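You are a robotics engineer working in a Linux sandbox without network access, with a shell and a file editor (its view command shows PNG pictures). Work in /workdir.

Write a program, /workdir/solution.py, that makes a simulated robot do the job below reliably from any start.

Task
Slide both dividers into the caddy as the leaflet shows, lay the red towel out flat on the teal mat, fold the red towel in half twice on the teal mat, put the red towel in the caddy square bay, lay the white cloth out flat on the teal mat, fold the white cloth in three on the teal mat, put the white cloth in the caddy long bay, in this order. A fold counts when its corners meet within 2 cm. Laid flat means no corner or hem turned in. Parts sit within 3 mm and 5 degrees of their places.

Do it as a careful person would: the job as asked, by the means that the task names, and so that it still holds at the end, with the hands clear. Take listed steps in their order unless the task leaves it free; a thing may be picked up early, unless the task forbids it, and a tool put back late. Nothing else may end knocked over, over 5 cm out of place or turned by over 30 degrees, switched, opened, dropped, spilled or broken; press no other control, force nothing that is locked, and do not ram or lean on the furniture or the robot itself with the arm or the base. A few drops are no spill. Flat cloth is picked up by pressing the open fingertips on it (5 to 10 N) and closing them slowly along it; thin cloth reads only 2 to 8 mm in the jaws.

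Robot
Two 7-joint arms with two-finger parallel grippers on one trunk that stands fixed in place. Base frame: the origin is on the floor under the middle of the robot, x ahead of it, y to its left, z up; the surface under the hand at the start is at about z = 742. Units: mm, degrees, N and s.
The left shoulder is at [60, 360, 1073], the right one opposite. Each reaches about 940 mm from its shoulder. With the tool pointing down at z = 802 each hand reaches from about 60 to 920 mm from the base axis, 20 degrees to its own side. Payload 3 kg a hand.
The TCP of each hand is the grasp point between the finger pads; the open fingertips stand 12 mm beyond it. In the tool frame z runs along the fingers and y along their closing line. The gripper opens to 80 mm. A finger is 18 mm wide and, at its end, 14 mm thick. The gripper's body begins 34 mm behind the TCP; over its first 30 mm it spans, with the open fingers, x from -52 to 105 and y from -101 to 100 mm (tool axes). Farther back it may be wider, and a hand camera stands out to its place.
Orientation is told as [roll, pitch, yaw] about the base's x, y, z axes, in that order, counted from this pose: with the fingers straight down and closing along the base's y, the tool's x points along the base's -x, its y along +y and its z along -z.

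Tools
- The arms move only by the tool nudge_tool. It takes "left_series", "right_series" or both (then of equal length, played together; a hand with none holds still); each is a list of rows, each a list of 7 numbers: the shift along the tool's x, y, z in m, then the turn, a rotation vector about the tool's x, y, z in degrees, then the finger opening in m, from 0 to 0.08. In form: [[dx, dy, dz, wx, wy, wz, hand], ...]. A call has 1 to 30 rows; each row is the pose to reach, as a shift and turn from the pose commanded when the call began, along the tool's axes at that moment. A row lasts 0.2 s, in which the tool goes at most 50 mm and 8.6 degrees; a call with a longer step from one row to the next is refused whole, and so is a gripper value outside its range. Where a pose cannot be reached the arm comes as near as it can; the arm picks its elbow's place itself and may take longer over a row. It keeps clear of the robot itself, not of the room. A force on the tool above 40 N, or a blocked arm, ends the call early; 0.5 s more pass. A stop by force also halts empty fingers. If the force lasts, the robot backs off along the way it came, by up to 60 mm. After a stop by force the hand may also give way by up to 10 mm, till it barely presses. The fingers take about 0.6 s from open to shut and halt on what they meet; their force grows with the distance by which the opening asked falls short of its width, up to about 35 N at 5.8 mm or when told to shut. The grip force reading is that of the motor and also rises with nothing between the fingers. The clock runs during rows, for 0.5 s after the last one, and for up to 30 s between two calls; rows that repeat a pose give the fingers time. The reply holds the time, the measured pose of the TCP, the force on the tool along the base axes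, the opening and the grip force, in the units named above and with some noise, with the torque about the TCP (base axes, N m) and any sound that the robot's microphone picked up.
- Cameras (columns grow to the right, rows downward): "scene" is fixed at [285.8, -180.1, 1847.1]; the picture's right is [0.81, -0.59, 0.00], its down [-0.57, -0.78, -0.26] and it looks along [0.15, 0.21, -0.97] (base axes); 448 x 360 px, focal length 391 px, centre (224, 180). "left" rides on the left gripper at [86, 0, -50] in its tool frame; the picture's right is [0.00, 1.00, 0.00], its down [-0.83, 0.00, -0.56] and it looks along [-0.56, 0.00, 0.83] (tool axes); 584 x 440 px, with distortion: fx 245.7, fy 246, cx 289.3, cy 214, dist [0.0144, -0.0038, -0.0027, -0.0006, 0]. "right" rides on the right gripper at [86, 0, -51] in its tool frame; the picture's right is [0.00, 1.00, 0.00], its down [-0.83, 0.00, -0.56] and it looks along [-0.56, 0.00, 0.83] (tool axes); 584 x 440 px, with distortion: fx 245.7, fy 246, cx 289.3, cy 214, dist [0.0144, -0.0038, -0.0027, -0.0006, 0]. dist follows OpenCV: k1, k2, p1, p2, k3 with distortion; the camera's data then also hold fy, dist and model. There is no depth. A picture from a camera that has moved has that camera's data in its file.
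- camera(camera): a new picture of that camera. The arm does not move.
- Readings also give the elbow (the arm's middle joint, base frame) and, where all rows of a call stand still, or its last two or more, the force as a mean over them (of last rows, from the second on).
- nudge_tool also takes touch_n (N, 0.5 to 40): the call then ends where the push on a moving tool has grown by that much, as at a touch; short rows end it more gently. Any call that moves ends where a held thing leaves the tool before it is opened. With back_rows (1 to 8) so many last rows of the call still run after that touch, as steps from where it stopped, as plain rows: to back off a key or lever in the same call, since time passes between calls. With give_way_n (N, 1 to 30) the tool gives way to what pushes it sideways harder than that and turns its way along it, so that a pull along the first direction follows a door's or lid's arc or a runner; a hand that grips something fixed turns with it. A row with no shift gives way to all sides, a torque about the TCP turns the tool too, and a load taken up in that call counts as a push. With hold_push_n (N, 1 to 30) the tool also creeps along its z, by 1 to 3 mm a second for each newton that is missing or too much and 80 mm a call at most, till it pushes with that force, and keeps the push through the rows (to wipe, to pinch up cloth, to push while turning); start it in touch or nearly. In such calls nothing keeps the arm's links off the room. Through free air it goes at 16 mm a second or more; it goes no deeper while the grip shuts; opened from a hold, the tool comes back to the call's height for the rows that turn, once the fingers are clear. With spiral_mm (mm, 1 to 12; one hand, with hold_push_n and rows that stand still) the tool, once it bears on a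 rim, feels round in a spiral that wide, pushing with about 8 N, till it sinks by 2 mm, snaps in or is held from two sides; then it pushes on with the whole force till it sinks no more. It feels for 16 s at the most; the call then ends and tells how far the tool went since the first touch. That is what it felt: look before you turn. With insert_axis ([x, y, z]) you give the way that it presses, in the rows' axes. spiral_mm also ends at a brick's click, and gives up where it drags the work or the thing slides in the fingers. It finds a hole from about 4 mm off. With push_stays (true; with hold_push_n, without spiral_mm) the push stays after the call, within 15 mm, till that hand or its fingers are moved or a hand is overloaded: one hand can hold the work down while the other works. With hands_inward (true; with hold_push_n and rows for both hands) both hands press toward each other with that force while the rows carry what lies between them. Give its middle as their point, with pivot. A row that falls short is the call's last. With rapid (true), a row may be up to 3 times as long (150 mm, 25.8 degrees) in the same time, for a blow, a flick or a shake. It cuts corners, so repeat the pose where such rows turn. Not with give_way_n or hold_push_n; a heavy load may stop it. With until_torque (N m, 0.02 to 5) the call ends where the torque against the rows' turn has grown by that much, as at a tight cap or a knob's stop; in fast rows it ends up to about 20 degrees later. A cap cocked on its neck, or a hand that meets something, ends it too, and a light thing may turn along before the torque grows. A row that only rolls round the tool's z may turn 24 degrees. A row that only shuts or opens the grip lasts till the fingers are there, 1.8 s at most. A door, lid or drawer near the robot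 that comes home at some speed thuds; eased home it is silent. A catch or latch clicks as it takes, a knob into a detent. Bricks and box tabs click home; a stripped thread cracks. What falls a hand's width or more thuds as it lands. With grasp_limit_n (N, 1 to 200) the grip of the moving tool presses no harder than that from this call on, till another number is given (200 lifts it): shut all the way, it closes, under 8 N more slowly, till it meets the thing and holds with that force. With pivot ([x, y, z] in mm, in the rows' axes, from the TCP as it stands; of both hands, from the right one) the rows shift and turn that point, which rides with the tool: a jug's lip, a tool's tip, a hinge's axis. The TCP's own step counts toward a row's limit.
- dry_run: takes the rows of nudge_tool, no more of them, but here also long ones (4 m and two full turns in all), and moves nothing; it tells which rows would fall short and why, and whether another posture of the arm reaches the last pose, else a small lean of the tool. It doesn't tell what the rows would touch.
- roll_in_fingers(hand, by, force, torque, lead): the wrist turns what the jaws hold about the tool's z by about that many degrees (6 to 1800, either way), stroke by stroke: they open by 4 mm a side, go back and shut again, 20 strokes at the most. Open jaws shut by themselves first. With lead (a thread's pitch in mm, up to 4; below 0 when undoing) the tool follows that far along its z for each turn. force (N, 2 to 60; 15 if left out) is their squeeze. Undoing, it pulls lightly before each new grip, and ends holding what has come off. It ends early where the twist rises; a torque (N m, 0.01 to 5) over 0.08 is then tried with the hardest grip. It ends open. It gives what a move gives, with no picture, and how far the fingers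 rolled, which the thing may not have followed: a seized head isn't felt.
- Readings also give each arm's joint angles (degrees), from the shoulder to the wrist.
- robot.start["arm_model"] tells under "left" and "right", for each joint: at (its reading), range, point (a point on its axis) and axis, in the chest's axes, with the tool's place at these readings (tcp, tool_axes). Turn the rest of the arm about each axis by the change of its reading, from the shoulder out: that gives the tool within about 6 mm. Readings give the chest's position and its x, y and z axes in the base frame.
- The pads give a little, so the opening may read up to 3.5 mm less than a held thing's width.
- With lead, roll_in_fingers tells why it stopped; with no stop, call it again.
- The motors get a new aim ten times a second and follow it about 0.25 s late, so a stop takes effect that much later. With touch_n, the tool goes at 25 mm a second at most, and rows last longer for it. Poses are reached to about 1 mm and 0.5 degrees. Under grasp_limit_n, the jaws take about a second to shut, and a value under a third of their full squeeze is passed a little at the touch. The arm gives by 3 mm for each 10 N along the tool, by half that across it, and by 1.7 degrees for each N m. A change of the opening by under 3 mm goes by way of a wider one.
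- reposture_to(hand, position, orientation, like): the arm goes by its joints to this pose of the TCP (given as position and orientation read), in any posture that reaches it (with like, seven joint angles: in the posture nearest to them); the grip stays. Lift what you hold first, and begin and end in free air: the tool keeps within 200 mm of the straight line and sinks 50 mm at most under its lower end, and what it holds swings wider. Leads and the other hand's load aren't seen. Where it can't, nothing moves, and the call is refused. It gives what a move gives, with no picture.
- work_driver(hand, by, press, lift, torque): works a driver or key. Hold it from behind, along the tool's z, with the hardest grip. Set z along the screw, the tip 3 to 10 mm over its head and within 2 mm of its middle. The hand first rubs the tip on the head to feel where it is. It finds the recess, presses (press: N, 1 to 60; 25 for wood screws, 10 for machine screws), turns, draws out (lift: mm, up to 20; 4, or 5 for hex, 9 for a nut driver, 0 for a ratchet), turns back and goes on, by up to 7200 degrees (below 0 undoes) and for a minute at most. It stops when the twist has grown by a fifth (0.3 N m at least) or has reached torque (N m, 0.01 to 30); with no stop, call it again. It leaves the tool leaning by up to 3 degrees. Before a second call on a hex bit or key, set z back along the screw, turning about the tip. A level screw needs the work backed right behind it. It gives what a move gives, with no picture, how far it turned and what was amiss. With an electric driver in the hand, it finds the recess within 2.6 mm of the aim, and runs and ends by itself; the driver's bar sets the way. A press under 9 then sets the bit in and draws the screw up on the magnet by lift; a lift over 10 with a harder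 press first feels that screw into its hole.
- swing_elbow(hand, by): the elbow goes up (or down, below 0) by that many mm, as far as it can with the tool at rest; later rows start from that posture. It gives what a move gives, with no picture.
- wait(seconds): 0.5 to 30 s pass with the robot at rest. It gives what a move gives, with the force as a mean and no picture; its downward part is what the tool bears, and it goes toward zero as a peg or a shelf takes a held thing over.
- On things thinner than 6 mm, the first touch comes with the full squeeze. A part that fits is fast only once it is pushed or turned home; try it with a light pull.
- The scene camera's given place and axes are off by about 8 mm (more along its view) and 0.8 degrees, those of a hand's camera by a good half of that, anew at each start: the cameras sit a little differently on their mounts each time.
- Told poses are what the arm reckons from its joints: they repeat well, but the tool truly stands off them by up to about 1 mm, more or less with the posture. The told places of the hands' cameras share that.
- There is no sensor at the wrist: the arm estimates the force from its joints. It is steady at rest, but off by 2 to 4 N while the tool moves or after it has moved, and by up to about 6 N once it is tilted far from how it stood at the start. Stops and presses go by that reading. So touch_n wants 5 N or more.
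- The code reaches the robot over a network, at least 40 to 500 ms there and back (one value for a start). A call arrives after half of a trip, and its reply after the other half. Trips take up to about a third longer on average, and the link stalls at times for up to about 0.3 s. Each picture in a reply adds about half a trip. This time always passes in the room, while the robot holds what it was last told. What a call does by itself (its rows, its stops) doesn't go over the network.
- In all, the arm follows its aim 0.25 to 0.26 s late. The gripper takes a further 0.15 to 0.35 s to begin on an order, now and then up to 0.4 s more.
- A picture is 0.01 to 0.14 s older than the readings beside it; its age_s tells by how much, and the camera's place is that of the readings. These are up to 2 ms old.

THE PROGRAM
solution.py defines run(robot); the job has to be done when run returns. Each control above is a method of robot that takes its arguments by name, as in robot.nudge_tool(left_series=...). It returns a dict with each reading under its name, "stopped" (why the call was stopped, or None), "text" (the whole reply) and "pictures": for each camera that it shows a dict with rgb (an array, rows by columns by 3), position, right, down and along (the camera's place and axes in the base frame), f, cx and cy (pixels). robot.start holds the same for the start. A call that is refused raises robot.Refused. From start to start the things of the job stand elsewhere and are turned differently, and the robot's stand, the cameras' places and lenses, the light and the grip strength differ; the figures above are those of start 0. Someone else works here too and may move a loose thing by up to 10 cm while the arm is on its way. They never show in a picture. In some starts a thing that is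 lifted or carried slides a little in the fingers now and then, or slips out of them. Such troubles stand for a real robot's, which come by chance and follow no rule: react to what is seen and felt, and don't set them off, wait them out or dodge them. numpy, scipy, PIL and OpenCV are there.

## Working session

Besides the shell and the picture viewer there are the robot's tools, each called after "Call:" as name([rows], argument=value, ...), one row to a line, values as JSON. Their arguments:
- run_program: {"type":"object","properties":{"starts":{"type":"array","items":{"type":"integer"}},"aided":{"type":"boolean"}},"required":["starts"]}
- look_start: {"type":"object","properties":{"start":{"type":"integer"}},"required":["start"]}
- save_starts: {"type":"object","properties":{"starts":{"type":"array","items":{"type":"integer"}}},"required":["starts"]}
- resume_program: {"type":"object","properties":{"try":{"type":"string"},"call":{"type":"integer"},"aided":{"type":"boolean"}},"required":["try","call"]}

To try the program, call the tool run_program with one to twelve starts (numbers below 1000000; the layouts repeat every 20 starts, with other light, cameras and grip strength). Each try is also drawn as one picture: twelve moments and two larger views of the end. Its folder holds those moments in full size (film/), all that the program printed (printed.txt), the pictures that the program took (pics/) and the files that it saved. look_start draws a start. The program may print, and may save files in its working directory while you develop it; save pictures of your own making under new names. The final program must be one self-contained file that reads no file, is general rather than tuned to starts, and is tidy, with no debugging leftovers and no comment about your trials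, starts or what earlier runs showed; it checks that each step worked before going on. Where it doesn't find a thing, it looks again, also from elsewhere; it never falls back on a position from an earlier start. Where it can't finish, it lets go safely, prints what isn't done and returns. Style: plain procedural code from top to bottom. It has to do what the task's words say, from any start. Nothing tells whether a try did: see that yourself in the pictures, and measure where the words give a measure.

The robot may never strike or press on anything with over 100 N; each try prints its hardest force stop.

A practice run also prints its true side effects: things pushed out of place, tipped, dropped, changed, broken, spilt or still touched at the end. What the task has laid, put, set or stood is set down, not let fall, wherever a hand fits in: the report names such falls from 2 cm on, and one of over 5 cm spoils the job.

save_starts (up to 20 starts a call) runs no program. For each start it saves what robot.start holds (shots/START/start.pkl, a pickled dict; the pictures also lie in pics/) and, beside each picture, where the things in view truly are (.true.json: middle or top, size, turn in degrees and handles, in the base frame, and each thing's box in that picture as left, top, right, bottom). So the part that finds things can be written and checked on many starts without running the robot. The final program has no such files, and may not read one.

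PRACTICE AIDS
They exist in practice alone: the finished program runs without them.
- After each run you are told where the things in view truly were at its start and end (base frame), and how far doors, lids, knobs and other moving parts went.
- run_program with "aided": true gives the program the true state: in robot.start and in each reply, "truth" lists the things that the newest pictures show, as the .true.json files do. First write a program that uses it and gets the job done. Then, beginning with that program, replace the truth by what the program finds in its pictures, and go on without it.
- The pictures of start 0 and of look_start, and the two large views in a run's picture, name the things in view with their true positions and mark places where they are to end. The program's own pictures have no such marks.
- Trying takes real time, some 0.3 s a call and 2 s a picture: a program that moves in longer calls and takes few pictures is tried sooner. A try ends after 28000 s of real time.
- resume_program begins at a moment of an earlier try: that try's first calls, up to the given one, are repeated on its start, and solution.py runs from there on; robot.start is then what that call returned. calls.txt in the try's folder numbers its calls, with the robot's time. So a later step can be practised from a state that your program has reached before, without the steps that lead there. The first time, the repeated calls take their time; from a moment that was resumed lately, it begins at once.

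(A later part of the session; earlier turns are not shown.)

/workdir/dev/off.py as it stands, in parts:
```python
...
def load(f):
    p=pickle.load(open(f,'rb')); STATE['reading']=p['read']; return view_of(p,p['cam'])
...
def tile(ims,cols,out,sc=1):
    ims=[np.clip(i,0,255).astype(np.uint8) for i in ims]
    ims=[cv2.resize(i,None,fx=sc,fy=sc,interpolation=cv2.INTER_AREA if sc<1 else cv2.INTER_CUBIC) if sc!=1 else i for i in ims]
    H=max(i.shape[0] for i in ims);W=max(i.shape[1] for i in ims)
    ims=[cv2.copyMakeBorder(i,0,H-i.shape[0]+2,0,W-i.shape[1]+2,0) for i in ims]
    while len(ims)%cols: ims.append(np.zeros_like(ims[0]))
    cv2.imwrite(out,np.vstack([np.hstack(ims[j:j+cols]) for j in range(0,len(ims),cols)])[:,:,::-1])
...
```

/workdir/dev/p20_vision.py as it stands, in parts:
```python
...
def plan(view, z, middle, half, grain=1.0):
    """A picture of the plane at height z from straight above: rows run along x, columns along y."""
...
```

Call:
run_program(starts=[0,1,2,3,4,5,6,7,8,9,10,11], aided=true)

```text
start 0: the program ran to its end; ended at 110 s after 37 calls; force stops 3, the hardest at 40 N; side effects: none; picture: runs/007_start0/film.png
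truly, at the start (base frame, mm): long divider middle [510.0, 476.0, 769.0], turned -90.0 degrees; short divider middle [510.0, 417.0, 769.0], turned -90.0 degrees; red towel middle [449.0, 309.0, 756.0], its own corners [[382.0, 377.0, 753.0], [386.0, 242.0, 742.0], [508.0, 230.0, 749.0], [533.0, 359.0, 741.0]], 31% lying open; teal mat top [525.0, 40.0, 742.0], turned -90.0 degrees; caddy square bay top [457.0, -232.0, 744.0], turned -90.0 degrees; white cloth middle [624.0, 300.0, 755.0], its own corners [[575.0, 381.0, 741.0], [577.0, 242.0, 741.0], [705.0, 211.0, 741.0], [681.0, 391.0, 741.0]], 36% lying open; caddy long bay top [510.0, -382.0, 744.0], turned -90.0 degrees; caddy middle [510.0, -295.0, 760.0], turned -90.0 degrees; leaflet middle [883.0, -29.0, 873.0], turned -98.0 degrees
truly, at the end (base frame, mm): long divider middle [510.0, 476.0, 769.0], turned -90.0 degrees; short divider middle [510.0, 417.0, 769.0], turned -90.0 degrees; red towel middle [455.0, 28.0, 750.0], its own corners [[403.0, -79.0, 743.0], [400.0, 157.0, 744.0], [580.0, 63.0, 743.0], [533.0, -88.0, 743.0]], 58% lying open; teal mat top [525.0, 40.0, 742.0], turned -90.0 degrees; caddy square bay top [457.0, -232.0, 744.0], turned -90.0 degrees; white cloth middle [624.0, 298.0, 755.0], its own corners [[575.0, 383.0, 741.0], [578.0, 235.0, 741.0], [705.0, 211.0, 741.0], [681.0, 391.0, 741.0]], 37% lying open; caddy long bay top [510.0, -382.0, 744.0], turned -90.0 degrees; caddy middle [510.0, -295.0, 760.0], turned -90.0 degrees; leaflet middle [883.0, -29.0, 873.0], turned -98.0 degrees

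start 1: the program ran to its end; ended at 121 s after 37 calls; force stops 0; side effects: none; picture: runs/007_start1/film.png
truly, at the start (base frame, mm): long divider middle [510.0, 476.0, 769.0], turned -90.0 degrees; short divider middle [510.0, 417.0, 769.0], turned -90.0 degrees; red towel middle [449.0, 310.0, 756.0], its own corners [[382.0, 377.0, 753.0], [386.0, 243.0, 742.0], [508.0, 230.0, 749.0], [533.0, 359.0, 741.0]], 31% lying open; teal mat top [525.0, 40.0, 742.0], turned -90.0 degrees; caddy square bay top [458.0, -232.0, 744.0], turned -90.0 degrees; white cloth middle [624.0, 300.0, 755.0], its own corners [[575.0, 381.0, 741.0], [577.0, 242.0, 741.0], [705.0, 212.0, 741.0], [681.0, 391.0, 741.0]], 36% lying open; caddy long bay top [510.0, -382.0, 744.0], turned -90.0 degrees; caddy middle [510.0, -295.0, 760.0], turned -90.0 degrees; leaflet middle [869.0, -161.0, 873.0], turned -82.0 degrees; stock carton middle [915.0, 500.0, 795.0], turned -94.0 degrees
truly, at the end (base frame, mm): long divider middle [510.0, 476.0, 769.0], turned -90.0 degrees; short divider middle [510.0, 417.0, 769.0], turned -90.0 degrees; red towel middle [489.0, 41.0, 751.0], its own corners [[493.0, 191.0, 744.0], [469.0, -46.0, 743.0], [546.0, -100.0, 748.0], [557.0, 154.0, 743.0]], 53% lying open; teal mat top [525.0, 40.0, 742.0], turned -90.0 degrees; caddy square bay top [458.0, -232.0, 744.0], turned -90.0 degrees; white cloth middle [624.0, 300.0, 755.0], its own corners [[575.0, 381.0, 741.0], [577.0, 242.0, 741.0], [705.0, 212.0, 741.0], [681.0, 391.0, 741.0]], 36% lying open; caddy long bay top [510.0, -382.0, 744.0], turned -90.0 degrees; caddy middle [510.0, -295.0, 760.0], turned -90.0 degrees

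start 2: the program ran to its end; ended at 109 s after 37 calls; force stops 0; side effects: none; picture: runs/007_start2/film.png
truly, at the start (base frame, mm): long divider middle [510.0, 476.0, 769.0], turned -90.0 degrees; short divider middle [510.0, 417.0, 769.0], turned -90.0 degrees; red towel middle [449.0, 310.0, 756.0], its own corners [[382.0, 377.0, 753.0], [386.0, 243.0, 742.0], [508.0, 230.0, 749.0], [533.0, 359.0, 741.0]], 31% lying open; teal mat top [525.0, 40.0, 742.0], turned -90.0 degrees; caddy square bay top [458.0, -232.0, 744.0], turned -90.0 degrees; white cloth middle [624.0, 300.0, 755.0], its own corners [[575.0, 381.0, 741.0], [577.0, 242.0, 741.0], [705.0, 212.0, 741.0], [681.0, 391.0, 741.0]], 36% lying open; caddy long bay top [510.0, -382.0, 744.0], turned -90.0 degrees; caddy middle [510.0, -295.0, 760.0], turned -90.0 degrees
truly, at the end (base frame, mm): long divider middle [510.0, 476.0, 769.0], turned -90.0 degrees; short divider middle [510.0, 417.0, 769.0], turned -90.0 degrees; red towel middle [491.0, 73.0, 747.0], its own corners [[493.0, 199.0, 761.0], [633.0, 2.0, 743.0], [444.0, -66.0, 745.0], [468.0, 182.0, 745.0]], 65% lying open; teal mat top [525.0, 40.0, 742.0], turned -90.0 degrees; caddy square bay top [458.0, -232.0, 744.0], turned -90.0 degrees; white cloth middle [624.0, 300.0, 755.0], its own corners [[575.0, 382.0, 741.0], [575.0, 240.0, 741.0], [705.0, 212.0, 741.0], [681.0, 391.0, 741.0]], 36% lying open; caddy long bay top [510.0, -382.0, 744.0], turned -90.0 degrees; caddy middle [510.0, -295.0, 760.0], turned -90.0 degrees; leaflet middle [861.0, 28.0, 873.0], turned -104.0 degrees

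start 3: the program ran to its end; ended at 122 s after 37 calls; force stops 0; side effects: none; picture: runs/007_start3/film.png
truly, at the start (base frame, mm): long divider middle [510.0, 476.0, 769.0], turned -90.0 degrees; short divider middle [510.0, 417.0, 769.0], turned -90.0 degrees; red towel middle [449.0, 309.0, 756.0], its own corners [[382.0, 377.0, 753.0], [386.0, 242.0, 742.0], [508.0, 230.0, 749.0], [533.0, 359.0, 741.0]], 31% lying open; teal mat top [525.0, 40.0, 742.0], turned -90.0 degrees; caddy square bay top [457.0, -232.0, 744.0], turned -90.0 degrees; white cloth middle [624.0, 300.0, 755.0], its own corners [[575.0, 381.0, 741.0], [577.0, 242.0, 741.0], [705.0, 211.0, 741.0], [681.0, 391.0, 741.0]], 36% lying open; caddy long bay top [510.0, -382.0, 744.0], turned -90.0 degrees; caddy middle [510.0, -295.0, 760.0], turned -90.0 degrees; leaflet middle [865.0, 2.0, 873.0], turned -102.0 degrees; stock carton middle [915.0, 500.0, 795.0], turned -94.0 degrees
truly, at the end (base frame, mm): long divider middle [510.0, 476.0, 769.0], turned -90.0 degrees; short divider middle [510.0, 417.0, 769.0], turned -90.0 degrees; red towel middle [433.0, 314.0, 754.0], its own corners [[360.0, 364.0, 747.0], [376.0, 235.0, 741.0], [544.0, 256.0, 744.0], [399.0, 369.0, 763.0]], 33% lying open; teal mat top [525.0, 40.0, 742.0], turned -90.0 degrees; caddy square bay top [457.0, -232.0, 744.0], turned -90.0 degrees; white cloth middle [624.0, 300.0, 755.0], its own corners [[575.0, 381.0, 741.0], [576.0, 242.0, 741.0], [705.0, 211.0, 741.0], [681.0, 391.0, 741.0]], 36% lying open; caddy long bay top [510.0, -382.0, 744.0], turned -90.0 degrees

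start 4: the program ran to its end; ended at 102 s after 37 calls; force stops 0; side effects: none; picture: runs/007_start4/film.png
truly, at the start (base frame, mm): long divider middle [510.0, 476.0, 769.0], turned -90.0 degrees; short divider middle [510.0, 417.0, 769.0], turned -90.0 degrees; red towel middle [449.0, 310.0, 756.0], its own corners [[382.0, 377.0, 753.0], [386.0, 243.0, 742.0], [508.0, 230.0, 749.0], [533.0, 359.0, 741.0]], 31% lying open; teal mat top [525.0, 40.0, 742.0], turned -90.0 degrees; caddy square bay top [458.0, -232.0, 744.0], turned -90.0 degrees; white cloth middle [624.0, 300.0, 755.0], its own corners [[575.0, 381.0, 741.0], [577.0, 242.0, 741.0], [705.0, 212.0, 741.0], [681.0, 391.0, 741.0]], 36% lying open; caddy long bay top [510.0, -382.0, 744.0], turned -90.0 degrees; caddy middle [510.0, -295.0, 760.0], turned -90.0 degrees
truly, at the end (base frame, mm): long divider middle [510.0, 476.0, 769.0], turned -90.0 degrees; short divider middle [510.0, 417.0, 769.0], turned -90.0 degrees; red towel middle [449.0, 310.0, 756.0], its own corners [[382.0, 377.0, 753.0], [386.0, 243.0, 742.0], [508.0, 230.0, 749.0], [533.0, 359.0, 741.0]], 31% lying open; teal mat top [525.0, 40.0, 742.0], turned -90.0 degrees; caddy square bay top [458.0, -232.0, 744.0], turned -90.0 degrees; white cloth middle [624.0, 301.0, 752.0], its own corners [[577.0, 402.0, 741.0], [568.0, 243.0, 741.0], [703.0, 205.0, 741.0], [680.0, 396.0, 741.0]], 40% lying open; caddy long bay top [510.0, -382.0, 744.0], turned -90.0 degrees; caddy middle [510.0, -295.0, 760.0], turned -90.0 degrees; leaflet middle [881.0, -134.0, 873.0], turned -95.0 degrees

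start 5: the program ran to its end; ended at 111 s after 37 calls; force stops 1, the hardest at 80 N; side effects: pressed on the robot itself with the arm or base; picture: runs/007_start5/film.png
truly, at the start (base frame, mm): long divider middle [510.0, 476.0, 769.0], turned -90.0 degrees; short divider middle [510.0, 417.0, 769.0], turned -90.0 degrees; red towel middle [449.0, 310.0, 756.0], its own corners [[382.0, 377.0, 753.0], [386.0, 243.0, 742.0], [508.0, 230.0, 749.0], [533.0, 359.0, 741.0]], 31% lying open; teal mat top [525.0, 40.0, 742.0], turned -90.0 degrees; caddy square bay top [458.0, -232.0, 744.0], turned -90.0 degrees; white cloth middle [624.0, 300.0, 755.0], its own corners [[575.0, 381.0, 741.0], [577.0, 242.0, 741.0], [705.0, 212.0, 741.0], [681.0, 391.0, 741.0]], 36% lying open; caddy long bay top [510.0, -382.0, 744.0], turned -90.0 degrees; caddy middle [510.0, -295.0, 760.0], turned -90.0 degrees; leaflet middle [880.0, 42.0, 873.0], turned -87.0 degrees
truly, at the end (base frame, mm): long divider middle [510.0, 476.0, 769.0], turned -90.0 degrees; short divider middle [510.0, 417.0, 769.0], turned -90.0 degrees; red towel middle [450.0, 306.0, 755.0], its own corners [[382.0, 377.0, 753.0], [383.0, 243.0, 742.0], [495.0, 211.0, 745.0], [542.0, 351.0, 741.0]], 33% lying open; teal mat top [525.0, 40.0, 742.0], turned -90.0 degrees; caddy square bay top [458.0, -232.0, 744.0], turned -90.0 degrees; white cloth middle [443.0, -71.0, 756.0], its own corners [[436.0, -38.0, 765.0], [493.0, -92.0, 744.0], [538.0, -72.0, 743.0], [478.0, 24.0, 743.0]], 28% lying open; caddy long bay top [510.0, -382.0, 744.0], turned -90.0 degrees; caddy middle [510.0, -295.0, 760.0], turned -90.0 degrees; leaflet middle [880.0, 42.0, 873.0], turned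 -87.0 degrees

start 6: the program ran to its end; ended at 106 s after 38 calls; force stops 0; side effects: none; picture: runs/007_start6/film.png
truly, at the start (base frame, mm): long divider middle [510.0, 476.0, 769.0], turned -90.0 degrees; short divider middle [510.0, 417.0, 769.0], turned -90.0 degrees; red towel middle [449.0, 309.0, 756.0], its own corners [[382.0, 377.0, 753.0], [386.0, 242.0, 742.0], [508.0, 230.0, 749.0], [533.0, 359.0, 741.0]], 31% lying open; teal mat top [525.0, 40.0, 742.0], turned -90.0 degrees; caddy square bay top [457.0, -232.0, 744.0], turned -90.0 degrees; white cloth middle [624.0, 300.0, 755.0], its own corners [[575.0, 381.0, 741.0], [577.0, 242.0, 741.0], [705.0, 211.0, 741.0], [681.0, 391.0, 741.0]], 36% lying open; caddy long bay top [510.0, -382.0, 744.0], turned -90.0 degrees; leaflet middle [825.0, 55.0, 873.0], turned -90.0 degrees; caddy middle [510.0, -295.0, 760.0], turned -90.0 degrees
truly, at the end (base frame, mm): long divider middle [510.0, 476.0, 769.0], turned -90.0 degrees; short divider middle [510.0, 417.0, 769.0], turned -90.0 degrees; red towel middle [450.0, 307.0, 755.0], its own corners [[382.0, 377.0, 753.0], [382.0, 243.0, 742.0], [520.0, 223.0, 742.0], [538.0, 354.0, 741.0]], 34% lying open; teal mat top [525.0, 40.0, 742.0], turned -90.0 degrees; caddy square bay top [457.0, -232.0, 744.0], turned -90.0 degrees; white cloth middle [460.0, 101.0, 746.0], its own corners [[519.0, 258.0, 743.0], [594.0, 70.0, 746.0], [394.0, -66.0, 744.0], [512.0, 134.0, 758.0]], 62% lying open; caddy long bay top [510.0, -382.0, 744.0], turned -90.0 degrees; caddy middle [510.0, -295.0, 760.0], turned -90.0 degrees; leaflet middle [831.0, 53.0, 873.0], turned -91.0 degrees

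start 7: the program ran to its end; ended at 126 s after 38 calls; force stops 0; side effects: none; picture: runs/007_start7/film.png
truly, at the start (base frame, mm): long divider middle [510.0, 476.0, 769.0], turned -90.0 degrees; short divider middle [510.0, 417.0, 769.0], turned -90.0 degrees; red towel middle [449.0, 309.0, 756.0], its own corners [[382.0, 377.0, 753.0], [386.0, 242.0, 742.0], [508.0, 230.0, 749.0], [533.0, 359.0, 741.0]], 31% lying open; teal mat top [525.0, 40.0, 742.0], turned -90.0 degrees; caddy square bay top [457.0, -232.0, 744.0], turned -90.0 degrees; white cloth middle [624.0, 300.0, 755.0], its own corners [[575.0, 381.0, 741.0], [577.0, 242.0, 741.0], [705.0, 211.0, 741.0], [681.0, 391.0, 741.0]], 36% lying open; caddy long bay top [510.0, -382.0, 744.0], turned -90.0 degrees; caddy middle [510.0, -295.0, 760.0], turned -90.0 degrees; leaflet middle [831.0, -100.0, 873.0], turned -90.0 degrees
truly, at the end (base frame, mm): long divider middle [510.0, 476.0, 769.0], turned -90.0 degrees; short divider middle [510.0, 417.0, 769.0], turned -90.0 degrees; red towel middle [450.0, 308.0, 756.0], its own corners [[382.0, 377.0, 753.0], [386.0, 242.0, 742.0], [505.0, 223.0, 747.0], [539.0, 354.0, 741.0]], 32% lying open; teal mat top [525.0, 40.0, 742.0], turned -90.0 degrees; caddy square bay top [457.0, -232.0, 744.0], turned -90.0 degrees; white cloth middle [538.0, 185.0, 753.0], its own corners [[442.0, 199.0, 743.0], [552.0, 232.0, 741.0], [683.0, 263.0, 749.0], [556.0, 186.0, 743.0]], 33% lying open; caddy long bay top [510.0, -382.0, 744.0], turned -90.0 degrees; caddy middle [510.0, -295.0, 760.0], turned -90.0 degrees; leaflet middle [831.0, -100.0, 873.0], turned -90.0 degrees

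start 8: the program ran to its end; ended at 282 s after 177 calls; force stops 0; side effects: none; picture: runs/007_start8/film.png
truly, at the start (base frame, mm): long divider middle [510.0, 476.0, 769.0], turned -90.0 degrees; short divider middle [510.0, 417.0, 769.0], turned -90.0 degrees; red towel middle [449.0, 310.0, 756.0], its own corners [[382.0, 377.0, 753.0], [386.0, 243.0, 742.0], [508.0, 230.0, 749.0], [533.0, 359.0, 741.0]], 31% lying open; teal mat top [525.0, 40.0, 742.0], turned -90.0 degrees; caddy square bay top [458.0, -232.0, 744.0], turned -90.0 degrees; white cloth middle [624.0, 300.0, 755.0], its own corners [[575.0, 381.0, 741.0], [577.0, 242.0, 741.0], [705.0, 212.0, 741.0], [681.0, 391.0, 741.0]], 36% lying open; caddy long bay top [510.0, -382.0, 744.0], turned -90.0 degrees; caddy middle [510.0, -295.0, 760.0], turned -90.0 degrees
truly, at the end (base frame, mm): long divider middle [594.0, 44.0, 767.0], turned -90.0 degrees; short divider middle [510.0, 417.0, 769.0], turned -90.0 degrees; red towel middle [449.0, 310.0, 756.0], its own corners [[382.0, 377.0, 753.0], [386.0, 243.0, 742.0], [508.0, 230.0, 749.0], [533.0, 359.0, 741.0]], 31% lying open; teal mat top [525.0, 40.0, 742.0], turned -90.0 degrees; caddy square bay top [458.0, -231.0, 744.0], turned -90.0 degrees; white cloth middle [624.0, 300.0, 755.0], its own corners [[575.0, 381.0, 741.0], [577.0, 242.0, 741.0], [705.0, 212.0, 741.0], [681.0, 391.0, 741.0]], 36% lying open; caddy long bay top [510.0, -381.0, 744.0], turned -90.0 degrees; caddy middle [510.0, -294.0, 760.0], turned -90.0 degrees
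long divider: the long divider does not go into its slots
long divider: a hand did not get to its place
long divider: a hand did not get to its place
long divider: a hand did not get to its place
FAILED the long divider is not in its place

start 9: the program ran to its end; ended at 170 s after 97 calls; force stops 0; side effects: none; picture: runs/007_start9/film.png
truly, at the start (base frame, mm): long divider middle [510.0, 476.0, 769.0], turned -90.0 degrees; short divider middle [510.0, 417.0, 769.0], turned -90.0 degrees; red towel middle [449.0, 309.0, 756.0], its own corners [[382.0, 377.0, 753.0], [386.0, 242.0, 742.0], [508.0, 230.0, 749.0], [533.0, 359.0, 741.0]], 31% lying open; teal mat top [525.0, 40.0, 742.0], turned -90.0 degrees; caddy square bay top [457.0, -232.0, 744.0], turned -90.0 degrees; white cloth middle [624.0, 300.0, 755.0], its own corners [[575.0, 381.0, 741.0], [577.0, 242.0, 741.0], [705.0, 211.0, 741.0], [681.0, 391.0, 741.0]], 36% lying open; caddy long bay top [510.0, -382.0, 744.0], turned -90.0 degrees; leaflet middle [867.0, -61.0, 873.0], turned -94.0 degrees; caddy middle [510.0, -295.0, 760.0], turned -90.0 degrees
truly, at the end (base frame, mm): long divider middle [511.0, -316.0, 769.0], turned -90.0 degrees; short divider middle [510.0, 417.0, 769.0], turned -90.0 degrees; red towel middle [449.0, 309.0, 756.0], its own corners [[382.0, 377.0, 753.0], [386.0, 242.0, 742.0], [508.0, 230.0, 749.0], [533.0, 359.0, 741.0]], 31% lying open; teal mat top [525.0, 40.0, 742.0], turned -90.0 degrees; caddy square bay top [458.0, -233.0, 744.0], turned -90.0 degrees; white cloth middle [624.0, 300.0, 755.0], its own corners [[575.0, 381.0, 741.0], [577.0, 242.0, 741.0], [705.0, 211.0, 741.0], [681.0, 391.0, 741.0]], 36%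 lying open; caddy long bay top [510.0, -382.0, 744.0], turned -90.0 degrees; caddy middle [510.0, -295.0, 760.0], turned -90.0 degrees
long divider: the long divider was not made out
long divider: the long divider was not made out
long divider: the long divider was not made out
FAILED the long divider is not in its place

start 10: the program ran to its end; ended at 160 s after 79 calls; force stops 0; side effects: none; picture: runs/007_start10/film.png
truly, at the start (base frame, mm): long divider middle [510.0, 476.0, 769.0], turned -90.0 degrees; short divider middle [510.0, 417.0, 769.0], turned -90.0 degrees; red towel middle [449.0, 309.0, 756.0], its own corners [[382.0, 377.0, 753.0], [386.0, 242.0, 742.0], [508.0, 230.0, 749.0], [533.0, 359.0, 741.0]], 31% lying open; teal mat top [525.0, 40.0, 742.0], turned -90.0 degrees; caddy square bay top [457.0, -232.0, 744.0], turned -90.0 degrees; white cloth middle [624.0, 300.0, 755.0], its own corners [[575.0, 381.0, 741.0], [577.0, 242.0, 741.0], [705.0, 211.0, 741.0], [681.0, 391.0, 741.0]], 36% lying open; caddy long bay top [510.0, -382.0, 744.0], turned -90.0 degrees; caddy middle [510.0, -295.0, 760.0], turned -90.0 degrees; stock carton middle [915.0, 500.0, 795.0], turned -94.0 degrees
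truly, at the end (base frame, mm): long divider middle [581.0, 43.0, 767.0], turned -90.0 degrees; short divider middle [510.0, 417.0, 769.0], turned -90.0 degrees; red towel middle [449.0, 309.0, 756.0], its own corners [[382.0, 377.0, 753.0], [386.0, 242.0, 742.0], [508.0, 230.0, 749.0], [533.0, 359.0, 741.0]], 31% lying open; teal mat top [525.0, 40.0, 742.0], turned -90.0 degrees; caddy square bay top [457.0, -232.0, 744.0], turned -90.0 degrees; white cloth middle [624.0, 300.0, 755.0], its own corners [[575.0, 381.0, 741.0], [577.0, 242.0, 741.0], [705.0, 211.0, 741.0], [681.0, 391.0, 741.0]], 36% lying open; caddy long bay top [510.0, -382.0, 744.0], turned -90.0 degrees; caddy middle [510.0, -295.0, 760.0], turned -90.0 degrees
long divider: the caddy is not where it was
long divider: a hand did not get to its place
long divider: a hand did not get to its place
long divider: a hand did not get to its place
long divider: a hand did not get to its place
FAILED the long divider is not in its place

start 11: the program ran to its end; ended at 142 s after 70 calls; force stops 0; side effects: none; picture: runs/007_start11/film.png
truly, at the start (base frame, mm): long divider middle [510.0, 476.0, 769.0], turned -90.0 degrees; short divider middle [510.0, 417.0, 769.0], turned -90.0 degrees; red towel middle [449.0, 310.0, 756.0], its own corners [[382.0, 377.0, 753.0], [386.0, 243.0, 742.0], [508.0, 230.0, 749.0], [533.0, 359.0, 741.0]], 31% lying open; teal mat top [525.0, 40.0, 742.0], turned -90.0 degrees; caddy square bay top [458.0, -232.0, 744.0], turned -90.0 degrees; white cloth middle [624.0, 300.0, 755.0], its own corners [[575.0, 381.0, 741.0], [577.0, 242.0, 741.0], [705.0, 212.0, 741.0], [681.0, 391.0, 741.0]], 36% lying open; caddy long bay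 top [510.0, -382.0, 744.0], turned -90.0 degrees; caddy middle [510.0, -295.0, 760.0], turned -90.0 degrees
truly, at the end (base frame, mm): long divider middle [581.0, 45.0, 767.0], turned -90.0 degrees; short divider middle [510.0, 417.0, 769.0], turned -90.0 degrees; red towel middle [449.0, 310.0, 756.0], its own corners [[382.0, 377.0, 753.0], [386.0, 243.0, 742.0], [508.0, 230.0, 749.0], [533.0, 359.0, 741.0]], 31% lying open; teal mat top [525.0, 40.0, 742.0], turned -90.0 degrees; caddy square bay top [458.0, -232.0, 744.0], turned -90.0 degrees; white cloth middle [624.0, 300.0, 755.0], its own corners [[575.0, 381.0, 741.0], [577.0, 242.0, 741.0], [705.0, 212.0, 741.0], [681.0, 391.0, 741.0]], 36% lying open; caddy long bay top [510.0, -382.0, 744.0], turned -90.0 degrees; caddy middle [510.0, -295.0, 760.0], turned -90.0 degrees
long divider: the caddy is not where it was
long divider: a hand did not get to its place
long divider: a hand did not get to its place
long divider: a hand did not get to its place
long divider: a hand did not get to its place
FAILED the long divider is not in its place
```

```bash
cd /workdir; for s in 8 9 10 11; do echo == $s; grep -v ' look ' runs/007_start$s/log.txt | cut -c1-210 | head -34; done
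```

```text
== 8
[53|74] {'middle': array([524.09125712,  40.11085276]), 'angle': np.float64(0.08462176810113689), 'length': np.float64(340.27924553096557), 'width': np.float64(320.0380401282765), 'z': np.float64(740.8285929643
[61|85] found [509.6, 472.5, 767.8] -0.0 23.4 96
[63|92] ribs [-6.199999809265137, -0.6000000238418579]
[78|116] through 11.9 [28, 28]
[78|116] along ([509.46, -294.56], np.float64(0.23))
[82|125] side 65 caddy err 2.7 d [4.5, 0.0, 2.3] [-0.0, -0.3, -0.0] now [507.1, -316.8, 844.8]
[82|125]  long divider [512.0, -313.0, 848.0] -90.0 0
[92|139] settled l: [458.4, -318.6, 824.2] [-0.3, 0.4, 0.6] F[-0.2, 1.0, -0.1] w3.6 g36.0 
[92|139] want [457.9, -318.8, 824.2]
[92|140]  long divider [515.0, -314.0, 811.0] -89.0 0
[94|147] entered l: [457.9, -319.0, 808.8] [-0.2, -0.8, 0.1] F[-1.5, 0.1, 1.6] w3.6 g36.7 
[94|147] width 21.1 18.2
[94|147]  long divider [516.0, -315.0, 799.0] -90.0 2
[96|153] through 1.3 [31, 31]
[96|153] along ([509.61, -294.47], np.float64(0.27))
[98|157] side 66 caddy err 2.4 d [-0.8, 0.0, -0.8] [0.0, -1.7, -0.0] now [510.7, -318.5, 845.3]
[98|157]  long divider [516.0, -315.0, 850.0] -90.0 1
[108|170] settled l: [458.5, -318.7, 825.4] [0.1, 2.1, 0.3] F[0.0, -0.9, -0.6] w3.6 g36.3 
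[108|170] want [457.8, -318.7, 825.0]
[108|172]  long divider [515.0, -315.0, 813.0] -90.0 0
[110|178] entered l: [457.2, -319.4, 810.2] [0.1, 1.1, 0.2] F[-0.9, 0.6, 2.7] w3.6 g36.1 
[110|178] width 17.9 15.2
[110|178]  long divider [515.0, -316.0, 800.0] -90.0 2
[112|183] through -2.9 [34, 34]
[112|183] along ([509.64, -294.37], np.float64(0.21))
[114|188] side 58 caddy err 2.7 d [-0.3, 0.0, -2.0] [0.0, -1.7, -0.0] now [510.4, -317.7, 845.2]
[114|188]  long divider [516.0, -314.0, 849.0] -90.0 0
[120|197] settled l: [458.7, -318.9, 824.7] [0.1, 3.8, 0.3] F[-1.1, -0.8, 0.1] w3.6 g35.8 
[120|197] want [458.6, -318.7, 824.6]
[120|200]  long divider [516.0, -315.0, 812.0] -90.0 0
[123|206] entered l: [458.9, -319.3, 810.5] [0.1, 2.9, 0.3] F[-2.8, -1.2, 3.3] w3.6 g35.7 
[123|206] width 15.5 12.7
[123|206]  long divider [517.0, -315.0, 800.0] -90.0 2
[125|211] through -2.9 [34, 35]
== 9
[49|75] {'middle': array([525.1548177 ,  39.38814853]), 'angle': np.float64(0.2576911607060215), 'length': np.float64(341.48308890943963), 'width': np.float64(321.2245853491571), 'z': np.float64(740.95163978060
[56|86] found [509.0, 472.8, 768.0] 0.2 23.0 117
[58|90] ribs [-5.400000095367432, -1.100000023841858]
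[74|115] through -6.4 [27, 27]
[74|115] along ([510.35, -295.77], np.float64(0.22))
[78|125] side 98 caddy err 0.8 d [-0.8, 0.0, -1.3] [-0.1, -0.0, 0.0] now [515.1, -317.1, 849.2]
[78|125]  long divider [515.0, -314.0, 849.0] -90.0 0
[86|138] settled l: [451.2, -320.2, 821.5] [0.1, 0.2, 0.0] F[1.0, 0.2, -1.4] w3.9 g24.3 
[86|138] want [452.7, -320.0, 821.5]
[86|140]  long divider [509.0, -317.0, 807.0] -90.0 0
[89|145] entered l: [452.6, -319.8, 805.6] [-0.1, -0.1, 0.3] F[-1.8, -0.1, -0.7] w3.7 g24.1 
[89|145] width 22.4 22.0
[89|145]  long divider [511.0, -316.0, 792.0] -90.0 0
[91|150] bottom l: [453.3, -319.8, 783.0] [-0.2, -0.2, 0.4] F[1.4, -1.1, 0.6] w3.7 g24.2 stopped in row 7 (left hand): the force on the tool changed by as much as was asked; the commanded pose now lies on the r
[91|150]  long divider [511.0, -316.0, 769.0] -90.0 0
[101|162] seated? 43 [-2.8, 2.2] [2.2, 0.0, -0.3]
[120|188] found [504.3, -318.6, 768.0] -0.2 21.1 11
[123|192] found [515.3, -318.3, 768.0] 1.7 15.0 16
[123|192] TROUBLE the long divider was not made out
[123|192]  l: [380.2, 500.1, 1029.4] [-0.2, -0.1, -0.1] F[1.2, -1.4, -0.4] w79.9 g0.0 r: [564.5, -469.4, 1059.1] [0.1, 23.9, -0.1] F[0.9, 0.1, -1.9] w80.0 g0.1 
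[123|193]  long divider [511.0, -316.0, 769.0] -90.0 0
[123|193]  caddy [510.0, -295.0, 760.0] -90.0 0
[142|220] found [504.0, -318.5, 768.0] -0.1 20.4 10
[145|224] found [515.2, -319.8, 768.0] 1.0 14.9 11
[145|224] TROUBLE the long divider was not made out
[145|224]  l: [380.8, 500.5, 1030.5] [0.0, -0.4, -0.2] F[0.9, -0.9, -0.4] w79.9 g0.0 r: [563.1, -469.2, 1061.3] [-0.1, 23.8, 0.0] F[1.7, -1.5, -1.6] w80.0 g0.0 
[145|225]  long divider [511.0, -316.0, 769.0] -90.0 0
[145|225]  caddy [510.0, -295.0, 760.0] -90.0 0
[165|253] found [512.6, -318.5, 768.0] -0.2 20.0 8
[168|257] found [515.1, -320.0, 768.0] 0.8 15.0 16
[168|257] TROUBLE the long divider was not made out
[168|257]  l: [381.2, 499.7, 1030.0] [0.0, -0.1, 0.1] F[1.1, -0.6, 0.4] w79.9 g0.1 r: [571.0, -469.0, 1059.9] [0.0, 23.9, -0.2] F[2.6, -2.2, -1.1] w80.0 g0.0 
[168|258]  long divider [511.0, -316.0, 769.0] -90.0 0
[168|258]  caddy [510.0, -295.0, 760.0] -90.0 0
== 10
[52|73] {'middle': array([525.46123267,  39.56119734]), 'angle': np.float64(-0.0030230120792302164), 'length': np.float64(340.5961105231729), 'width': np.float64(320.55102517858984), 'z': np.float64(741.8621659
[61|86] found [510.9, 472.0, 768.9] -0.0 22.9 106
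[64|89] ribs [-5.599999904632568, -0.6000000238418579]
[79|116] through 1.3 [29, 30]
[79|116] along None
[79|116] TROUBLE aim the caddy is not where it was
[79|116]  l: [457.7, -317.6, 861.4] [0.0, -0.4, 0.1] F[0.4, 3.6, -0.9] w3.8 g30.5 r: [380.9, -499.7, 1033.2] [0.1, 0.2, 0.0] F[0.4, -0.5, 1.2] w80.0 g0.1 
[82|122] TROUBLE a hand did not get to its place
[82|122]  l: [457.5, -317.6, 860.9] [0.0, -0.4, 0.1] F[0.6, 2.7, -0.7] w3.8 g31.1 r: [418.4, -459.0, 1047.7] [0.1, 4.8, -0.1] F[-0.5, -1.2, 0.2] w80.0 g0.1 
[82|123]  long divider [513.0, -314.0, 847.0] -90.0 0
[82|123]  caddy [510.0, -295.0, 760.0] -90.0 0
[110|163] found [574.9, 40.7, 768.9] -0.5 21.0 6
[114|169] TROUBLE a hand did not get to its place
[114|169]  l: [634.0, -46.9, 1056.4] [0.1, 23.8, 0.1] F[1.0, 1.7, -1.3] w79.8 g0.0 r: [380.6, -500.6, 1031.6] [0.4, 0.0, 0.0] F[-0.6, -1.1, 1.7] w80.0 g0.1 
[114|170]  long divider [581.0, 43.0, 767.0] -90.0 0
[114|170]  caddy [510.0, -295.0, 760.0] -90.0 0
[130|193] found [576.3, 40.8, 768.9] -0.5 19.5 5
[135|198] TROUBLE a hand did not get to its place
[135|198]  l: [634.5, -45.2, 1056.6] [0.0, 23.9, -0.1] F[-1.9, 0.6, -2.7] w79.8 g0.0 r: [379.6, -499.8, 1032.9] [-0.1, 0.2, 0.0] F[0.9, -2.4, 0.7] w80.0 g0.0 
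[135|199]  long divider [581.0, 43.0, 767.0] -90.0 0
[135|199]  caddy [510.0, -295.0, 760.0] -90.0 0
[151|220] found [574.9, 40.7, 768.9] -0.5 20.5 8
[155|224] TROUBLE a hand did not get to its place
[155|224]  l: [634.2, -44.8, 1056.7] [0.0, 24.1, 0.0] F[1.1, 1.9, 0.0] w79.8 g0.0 r: [379.8, -499.7, 1032.2] [0.0, 0.3, 0.0] F[0.0, -1.6, 1.1] w80.0 g0.1 
[155|225]  long divider [581.0, 43.0, 767.0] -90.0 0
[155|225]  caddy [510.0, -295.0, 760.0] -90.0 0
== 11
[53|79] {'middle': array([524.94146276,  40.27119288]), 'angle': np.float64(0.14348038813255284), 'length': np.float64(340.620500979987), 'width': np.float64(320.3699146523753), 'z': np.float64(741.655129277716
[61|91] found [510.4, 472.6, 768.7] 0.1 21.7 96
[63|96] ribs [-5.099999904632568, -0.6000000238418579]
[80|123] through 9.7 [29, 28]
[80|123] along None
[80|123] TROUBLE aim the caddy is not where it was
[80|123]  l: [453.3, -319.1, 861.1] [0.1, 0.1, -0.1] F[0.5, 1.6, -0.8] w3.6 g32.8 r: [379.2, -499.6, 1031.9] [0.3, 0.1, -0.4] F[0.5, 0.1, 0.1] w79.9 g0.1 
[83|128] TROUBLE a hand did not get to its place
[83|128]  l: [453.8, -319.5, 861.0] [0.1, 0.2, -0.1] F[0.4, 0.8, 0.1] w3.6 g33.5 r: [416.0, -459.9, 1046.2] [0.2, 4.6, -0.1] F[1.0, -1.4, -0.3] w79.9 g0.1 
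[83|129]  long divider [511.0, -316.0, 847.0] -90.0 0
[83|129]  caddy [510.0, -295.0, 760.0] -90.0 0
[105|162] found [581.3, 42.7, 768.7] 0.0 20.8 8
[109|166] TROUBLE a hand did not get to its place
[109|166]  l: [634.6, -44.1, 1057.0] [0.0, 24.0, 0.0] F[0.9, -0.1, 1.2] w79.9 g0.0 r: [380.5, -499.9, 1031.7] [0.0, 0.1, 0.1] F[1.3, -1.3, 0.3] w79.9 g0.0 
[109|168]  long divider [581.0, 45.0, 767.0] -90.0 0
[109|168]  caddy [510.0, -295.0, 760.0] -90.0 0
[119|181] found [575.6, 50.3, 768.7] -3.8 22.8 2
[123|186] TROUBLE a hand did not get to its place
[123|186]  l: [630.3, -50.6, 1058.2] [-0.3, 24.1, -0.2] F[0.5, 0.6, 1.2] w79.9 g0.1 r: [379.4, -499.9, 1031.4] [0.0, 0.1, 0.1] F[0.3, -0.3, 0.8] w79.9 g0.0 
[123|188]  long divider [581.0, 45.0, 767.0] -90.0 0
[123|188]  caddy [510.0, -295.0, 760.0] -90.0 0
[133|200] found [576.7, 44.4, 768.7] 0.9 22.4 5
[137|205] TROUBLE a hand did not get to its place
[137|205]  l: [630.2, -51.0, 1057.4] [-0.1, 24.0, 0.0] F[0.4, -0.8, 1.1] w79.9 g0.0 r: [379.9, -500.0, 1031.6] [0.0, 0.1, 0.1] F[1.3, -0.2, 0.1] w79.9 g0.1 
[137|206]  long divider [581.0, 45.0, 767.0] -90.0 0
[137|206]  caddy [510.0, -295.0, 760.0] -90.0 0
```

```bash
cd /workdir; cat > /tmp/t2.py <<'E'
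exec(open('/workdir/dev/off.py').read())
ims=[]
for s in range(8):
    for t in ('t1','t2','t3','t4'):
        v=load(f'runs/007_start{s}/{t}.pkl'); c=plan(v,742,(510,110),260,1.6)
        im=np.ascontiguousarray(np.clip(c['rgb'],0,255).astype(np.uint8)); cv2.putText(im,f'{s} {t}',(3,14),0,0.5,(0,255,0),1); ims.append(im)
tile(ims[:16],4,'v/a.png'); tile(ims[16:],4,'v/b.png')
E
python3 /tmp/t2.py; for s in 0 1 3; do echo == $s; cut -c1-260 runs/007_start$s/log.txt; done
```

```text
== 0
[3|5]  red towel [[382, 377, 753], [386, 242, 742], [508, 230, 749], [533, 359, 741]] open 0.3 top 790.0
[7|9] hover l: [398.2, 360.9, 788.1] [0.2, 0.0, 44.5] F[-0.4, -0.1, 0.0] w40.0 g0.0 
[14|37] pinched l: [400.4, 359.5, 758.2] [-0.3, -0.3, 44.6] F[0.0, -0.1, 8.2] w4.2 g34.6 
[20|91] dragged l: [408.4, -29.9, 765.7] [-0.1, 0.3, -21.3] F[-0.1, 0.5, 2.1] w1.8 g35.2 
[26|104] t1 red towel [[411, 10, 746], [389, 156, 743], [549, 188, 743], [550, 68, 743]] open 0.5 top 784.0
[26|104] pair [389.0, 156.0] [411.0, 10.0] 8.6
[30|109] hover l: [414.3, 148.3, 787.0] [0.0, 0.4, -81.5] F[-0.5, -1.6, -0.1] w39.8 g0.0 r: [432.5, 25.1, 786.4] [0.1, 0.1, 98.6] F[0.0, 0.7, -0.9] w40.0 g0.0 
[36|129] pinched l: [414.8, 146.7, 757.3] [0.2, 0.0, -81.6] F[-0.3, -0.7, 3.7] w10.0 g9.2 r: [433.1, 25.4, 756.4] [-0.1, -0.2, 98.4] F[-0.8, 0.5, 2.2] w9.6 g0.9 stopped in row 11 (left hand): the force on the tool passed its limit at 40 N (the readings are fro
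[40|150] up l: [560.0, 121.8, 1020.1] [-0.4, -0.1, -89.8] F[-1.2, -0.4, -0.2] w2.6 g8.9 r: [559.6, -1.3, 1022.2] [-0.3, -0.1, 90.0] F[-0.4, 1.0, 0.2] w2.2 g34.6 
[43|159] stretched l: [560.1, 143.5, 1020.4] [-0.4, -0.1, -89.9] F[-1.2, -3.1, 0.0] w2.6 g9.2 r: [559.5, -23.7, 1021.4] [-0.3, -0.2, 90.0] F[0.2, 3.9, 1.1] w2.2 g35.4 stopped in row 8 (right hand): the force on the tool changed by as much as was asked; the com
[43|159] gap 161.2
[49|186] laid l: [410.7, 141.4, 759.5] [0.1, 0.0, -89.9] F[-0.7, -2.8, 0.3] w2.6 g8.8 r: [408.5, -21.9, 760.4] [0.0, 0.0, 90.1] F[2.3, 2.6, 1.7] w2.2 g35.0 
[56|204] t2 red towel [[428, -71, 751], [397, 152, 752], [590, 66, 743], [553, -50, 744]] open 0.5 top 782.0
[56|204] pair [397.0, 152.0] [428.0, -71.0] 7.9
[61|209] hover l: [421.9, 141.5, 787.2] [0.1, -0.1, -82.1] F[-0.2, -0.9, -0.5] w39.6 g0.1 r: [449.1, -55.7, 786.8] [0.3, 0.2, 97.8] F[1.3, 1.0, 0.9] w40.2 g0.0 
[67|232] pinched l: [422.4, 143.8, 757.1] [0.1, -0.3, -82.2] F[0.6, -1.7, 0.9] w22.6 g0.0 r: [451.3, -55.5, 757.1] [0.1, -0.3, 98.0] F[-0.2, 1.3, 2.0] w20.4 g0.1 stopped in row 8 (left hand): the force on the tool passed its limit at 40 N (the readings are fro
[70|240] up l: [560.3, 159.7, 1020.1] [0.1, -0.2, -90.1] F[-1.0, -1.1, -1.3] w0.0 g25.3 r: [559.0, -41.7, 1022.2] [-0.1, 0.0, 90.2] F[-0.2, 1.1, 0.8] w0.0 g27.2 
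[73|244] stretched l: [560.0, 191.4, 1021.6] [0.1, -0.1, -90.0] F[0.3, -1.6, -0.9] w0.0 g25.0 r: [560.1, -69.0, 1022.2] [-0.2, 0.0, 90.2] F[0.4, 1.8, 1.3] w0.0 g27.2 
[73|244] gap 254.4
[80|254] laid l: [408.3, 186.9, 761.0] [0.0, 0.0, -90.0] F[-0.4, -0.1, -1.1] w0.0 g25.1 r: [408.6, -67.1, 759.8] [-0.2, 0.0, 90.2] F[2.2, 1.2, 1.0] w0.0 g27.3 
[87|270] t3 red towel [[403, -79, 743], [396, 157, 747], [590, 66, 743], [533, -86, 743]] open 0.6 top 775.0
[91|275] hover l: [419.5, 137.9, 787.1] [0.0, -0.2, -88.3] F[-1.2, -1.4, -0.9] w40.0 g0.1 r: [427.5, -75.0, 787.1] [0.1, -0.1, 91.5] F[-0.5, 0.7, 0.9] w40.0 g0.0 
[97|291] pinched l: [419.4, 138.4, 755.8] [0.1, -0.1, -88.2] F[-0.7, -0.7, 0.5] w18.4 g0.1 r: [426.4, -72.6, 756.8] [0.4, 0.1, 91.7] F[-0.1, 1.1, 1.5] w24.6 g0.1 stopped in row 9 (left hand): the force on the tool passed its limit at 40 N (the readings are fro
[102|302] folded l: [567.5, 60.1, 761.5] [0.1, -0.1, -88.3] F[0.4, -1.8, -1.0] w0.0 g25.0 r: [508.9, -67.1, 762.3] [0.5, 0.0, 91.7] F[-0.9, -0.4, 1.4] w0.0 g27.3 
[109|320] t4 red towel [[403, -79, 743], [400, 157, 744], [580, 63, 743], [533, -88, 743]] open 0.6 top 776.0
== 1
[3|6]  red towel [[382, 377, 753], [386, 243, 742], [508, 230, 749], [533, 359, 741]] open 0.3 top 790.0
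[6|10] hover l: [397.1, 256.6, 787.9] [-0.3, 0.1, -43.4] F[-1.1, -0.5, -1.6] w27.7 g0.0 
[15|40] pinched l: [399.5, 256.0, 755.1] [0.1, -0.1, -43.2] F[-2.6, 0.2, 8.9] w0.0 g27.6 
[20|47] dragged l: [409.5, -29.9, 763.5] [0.0, 0.2, -21.4] F[-0.4, -0.8, -0.4] w0.0 g27.5 
[26|56] t1 red towel [[381, 378, 754], [386, 228, 741], [539, 239, 748], [537, 357, 741]] open 0.4 top 783.0
[26|56] pair [381.0, 378.0] [386.0, 228.0] 1.9
[32|62] hover l: [399.9, 367.2, 786.3] [0.1, -0.1, -88.2] F[-0.9, -0.1, -1.8] w28.1 g0.1 r: [404.7, 241.3, 786.6] [-0.1, 0.2, 91.6] F[0.7, -3.7, 2.4] w28.1 g0.0 
[37|76] pinched l: [399.7, 367.1, 754.7] [0.2, 0.1, -88.2] F[-1.1, -0.3, 0.1] w28.1 g0.0 r: [404.8, 240.1, 755.8] [-0.4, -0.6, 92.0] F[0.0, -1.1, 1.2] w28.1 g0.0 stopped in row 4 (left hand): the arm was blocked; the commanded pose is now the measured one
[41|85] up l: [559.9, 124.5, 1022.0] [0.1, -0.2, -90.0] F[-1.2, -0.1, -1.5] w0.0 g26.3 r: [561.0, -2.0, 1022.0] [0.1, 0.3, 89.8] F[1.5, -1.9, -1.6] w0.0 g27.0 
[46|90] stretched l: [560.2, 189.9, 1022.2] [0.1, -0.2, -90.0] F[-2.0, -0.6, -3.1] w0.0 g26.6 r: [559.9, -69.9, 1021.2] [0.1, 0.3, 89.8] F[1.1, -1.7, 0.9] w0.0 g26.7 
[46|90] gap 253.8
[52|97] laid l: [402.8, 187.6, 760.0] [0.2, -0.2, -90.0] F[0.5, -0.7, -0.2] w0.0 g25.5 r: [402.4, -66.9, 760.6] [0.1, 0.3, 89.8] F[2.0, -1.4, -1.8] w0.0 g26.8 
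[59|108] t2 red towel [[377, 379, 751], [384, 230, 741], [541, 240, 747], [537, 357, 741]] open 0.4 top 783.0
[59|108] pair [377.0, 379.0] [384.0, 230.0] 2.7
[64|113] hover l: [395.5, 367.6, 787.0] [0.2, -0.3, -87.3] F[-3.2, -1.1, -0.2] w28.5 g0.0 r: [402.7, 243.0, 786.5] [-0.3, 0.1, 92.4] F[2.9, -3.1, 0.3] w28.1 g0.1 
[73|146] pinched l: [395.3, 368.1, 754.0] [-0.1, 0.4, -87.2] F[-0.8, -1.6, 6.2] w2.3 g21.1 r: [401.5, 244.5, 756.0] [0.1, -0.3, 92.7] F[2.0, -3.1, 8.5] w2.0 g35.1 
[77|165] up l: [559.4, 122.3, 1020.1] [0.0, 0.0, -90.0] F[-0.6, 1.8, -1.1] w2.3 g20.7 r: [561.1, -2.1, 1018.0] [0.2, 0.2, 90.2] F[-0.5, -3.2, -1.6] w2.0 g35.1 
[82|183] stretched l: [560.5, 187.6, 1022.4] [-0.1, -0.1, -90.0] F[0.8, -3.8, -1.4] w2.3 g20.8 r: [559.7, -66.6, 1022.7] [0.1, 0.1, 90.3] F[1.0, -0.5, 0.9] w2.0 g34.7 stopped in row 19 (left hand): the force on the tool changed by as much as was asked; the com
[82|183] gap 248.2
[89|209] laid l: [403.1, 184.5, 760.3] [0.1, 0.0, -90.0] F[1.7, 0.6, 3.5] w2.7 g21.8 r: [403.0, -65.5, 759.0] [0.2, 0.1, 90.3] F[-1.2, 1.2, 1.1] w2.0 g34.9 
[96|225] t3 red towel [[410, 197, 743], [474, -46, 743], [538, -104, 748], [555, 152, 743]] open 0.7 top 768.0
[100|230] hover l: [429.7, 175.9, 786.7] [0.1, -0.1, -75.1] F[0.6, 0.7, -0.6] w27.7 g0.0 r: [490.0, -42.8, 787.4] [-0.3, 0.0, 104.4] F[1.4, -3.2, -1.3] w28.1 g0.2 
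[109|258] pinched l: [429.1, 177.5, 756.9] [-0.2, -0.2, -75.6] F[0.5, 0.4, 2.2] w1.6 g34.9 r: [487.7, -42.2, 756.3] [0.2, 0.0, 105.0] F[2.1, -3.3, 5.7] w0.0 g27.2 
[113|275] folded l: [541.8, 149.5, 759.7] [0.1, -0.2, -75.6] F[-0.9, 0.4, -0.2] w1.6 g34.8 r: [517.7, -84.7, 759.2] [0.3, 0.1, 105.0] F[0.9, -3.5, 1.1] w0.0 g27.2 
[120|296] t4 red towel [[493, 191, 744], [469, -46, 743], [546, -100, 748], [557, 154, 743]] open 0.5 top 781.0
== 3
[3|5]  red towel [[382, 377, 753], [386, 242, 742], [508, 230, 749], [533, 359, 741]] open 0.3 top 790.0
[6|9] hover l: [517.4, 349.4, 787.4] [0.0, -0.2, -59.5] F[-1.0, -0.4, -1.3] w28.3 g0.1 
[13|32] pinched l: [518.4, 349.7, 755.5] [0.0, 0.0, -59.2] F[0.1, -1.6, 5.7] w0.0 g21.1 
[20|40] dragged l: [410.6, -29.9, 763.4] [0.1, 0.3, -21.1] F[-0.4, 0.1, -0.8] w0.0 g21.1 
[24|50] t1 red towel [[381, 377, 753], [384, 243, 742], [530, 225, 748], [548, 372, 741]] open 0.4 top 788.0
[24|50] pair [381.0, 377.0] [384.0, 243.0] 1.3
[30|56] hover l: [417.9, 334.1, 855.9] [-0.1, 3.2, -78.5] F[-1.0, -1.2, -0.8] w28.1 g0.0 r: [395.4, 191.0, 850.6] [0.4, 0.2, 88.1] F[-0.1, -0.2, 0.6] w28.1 g0.1 stopped in row 16 (left hand): the arm was blocked; the commanded pose is now the measured one
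[36|72] pinched l: [402.0, 362.1, 772.5] [0.3, 1.1, -87.0] F[-0.7, -2.4, -0.4] w28.1 g0.1 r: [402.0, 242.9, 773.1] [0.0, 0.0, 90.5] F[0.3, 0.2, 1.0] w28.1 g0.1 stopped in row 3 (left hand): the arm was blocked; the commanded pose is now the measured one
[40|80] up l: [560.1, 120.4, 1021.7] [-0.2, 0.1, -90.0] F[-0.2, 1.0, -1.5] w0.0 g21.2 r: [560.2, 0.9, 1021.7] [0.1, -0.2, 90.1] F[0.6, 0.3, -1.8] w0.0 g21.0 
[44|85] stretched l: [560.3, 190.1, 1021.9] [-0.1, 0.0, -89.9] F[-1.1, -1.2, -1.7] w0.0 g20.7 r: [559.9, -69.9, 1022.3] [0.0, -0.2, 90.1] F[0.8, 1.5, 0.6] w0.0 g21.0 
[44|85] gap 254.0
[50|94] laid l: [403.2, 187.1, 760.2] [-0.1, 0.1, -89.9] F[-1.6, -1.1, -0.2] w0.0 g21.4 r: [402.4, -67.7, 759.8] [0.0, -0.1, 90.1] F[2.0, 0.6, 1.1] w0.0 g21.1 
[56|103] t2 red towel [[377, 376, 752], [386, 243, 742], [530, 225, 748], [548, 372, 741]] open 0.4 top 786.0
[56|103] pair [377.0, 376.0] [386.0, 243.0] 3.9
[60|109] hover l: [395.2, 365.8, 787.4] [0.1, 0.0, -85.8] F[0.2, -2.6, -1.0] w28.4 g0.1 r: [402.9, 255.4, 784.8] [0.2, 0.3, 93.7] F[1.7, 2.4, 0.0] w28.1 g0.2 
[71|154] pinched l: [395.9, 364.2, 753.7] [0.4, 0.1, -86.5] F[-1.7, 0.1, 7.1] w0.0 g21.0 r: [404.0, 257.6, 755.2] [-0.2, -0.4, 93.8] F[0.6, 0.2, 6.9] w0.0 g20.8 
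[75|161] up l: [562.4, 114.6, 1018.5] [-0.2, 0.1, -89.7] F[0.0, -1.1, -2.1] w0.0 g21.0 r: [561.1, 7.4, 1020.5] [0.1, -0.1, 90.3] F[2.4, 0.5, -0.7] w0.0 g21.2 
[80|166] stretched l: [560.3, 190.2, 1022.4] [-0.1, 0.1, -89.7] F[0.5, -2.0, -0.7] w0.0 g21.0 r: [559.2, -70.1, 1022.5] [0.1, 0.0, 90.3] F[1.4, 3.5, -0.3] w0.0 g21.5 
[80|166] gap 254.3
[86|175] laid l: [401.8, 187.2, 760.9] [-0.3, 0.0, -89.7] F[-0.2, -0.6, 0.1] w0.0 g21.0 r: [403.0, -68.2, 760.0] [0.0, 0.4, 90.3] F[2.3, -0.6, 1.5] w0.0 g21.2 
[93|185] t3 red towel [[370, 370, 744], [367, 246, 742], [534, 225, 747], [535, 386, 741]] open 0.4 top 780.0
[97|190] hover l: [516.5, 373.0, 786.6] [0.1, 0.0, -90.3] F[-0.4, -0.6, -1.4] w28.3 g0.0 r: [515.0, 237.6, 787.1] [0.2, 0.2, 89.6] F[2.4, -0.7, 1.4] w28.1 g0.1 
[108|240] pinched l: [518.5, 374.0, 756.9] [0.2, -0.2, -90.4] F[0.4, -2.1, 9.9] w5.8 g16.8 r: [517.0, 237.7, 753.8] [0.1, -0.4, 89.7] F[0.0, -0.1, 7.3] w0.0 g21.1 
[112|259] folded l: [387.7, 359.0, 759.7] [0.4, -0.2, -90.4] F[-0.4, 3.1, 9.0] w2.3 g27.2 r: [385.1, 256.0, 757.1] [0.0, -0.7, 89.6] F[1.7, -6.5, 5.9] w0.0 g20.6 
[122|295] t4 red towel [[360, 364, 747], [376, 235, 741], [544, 256, 744], [399, 369, 763]] open 0.3 top 786.0
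```

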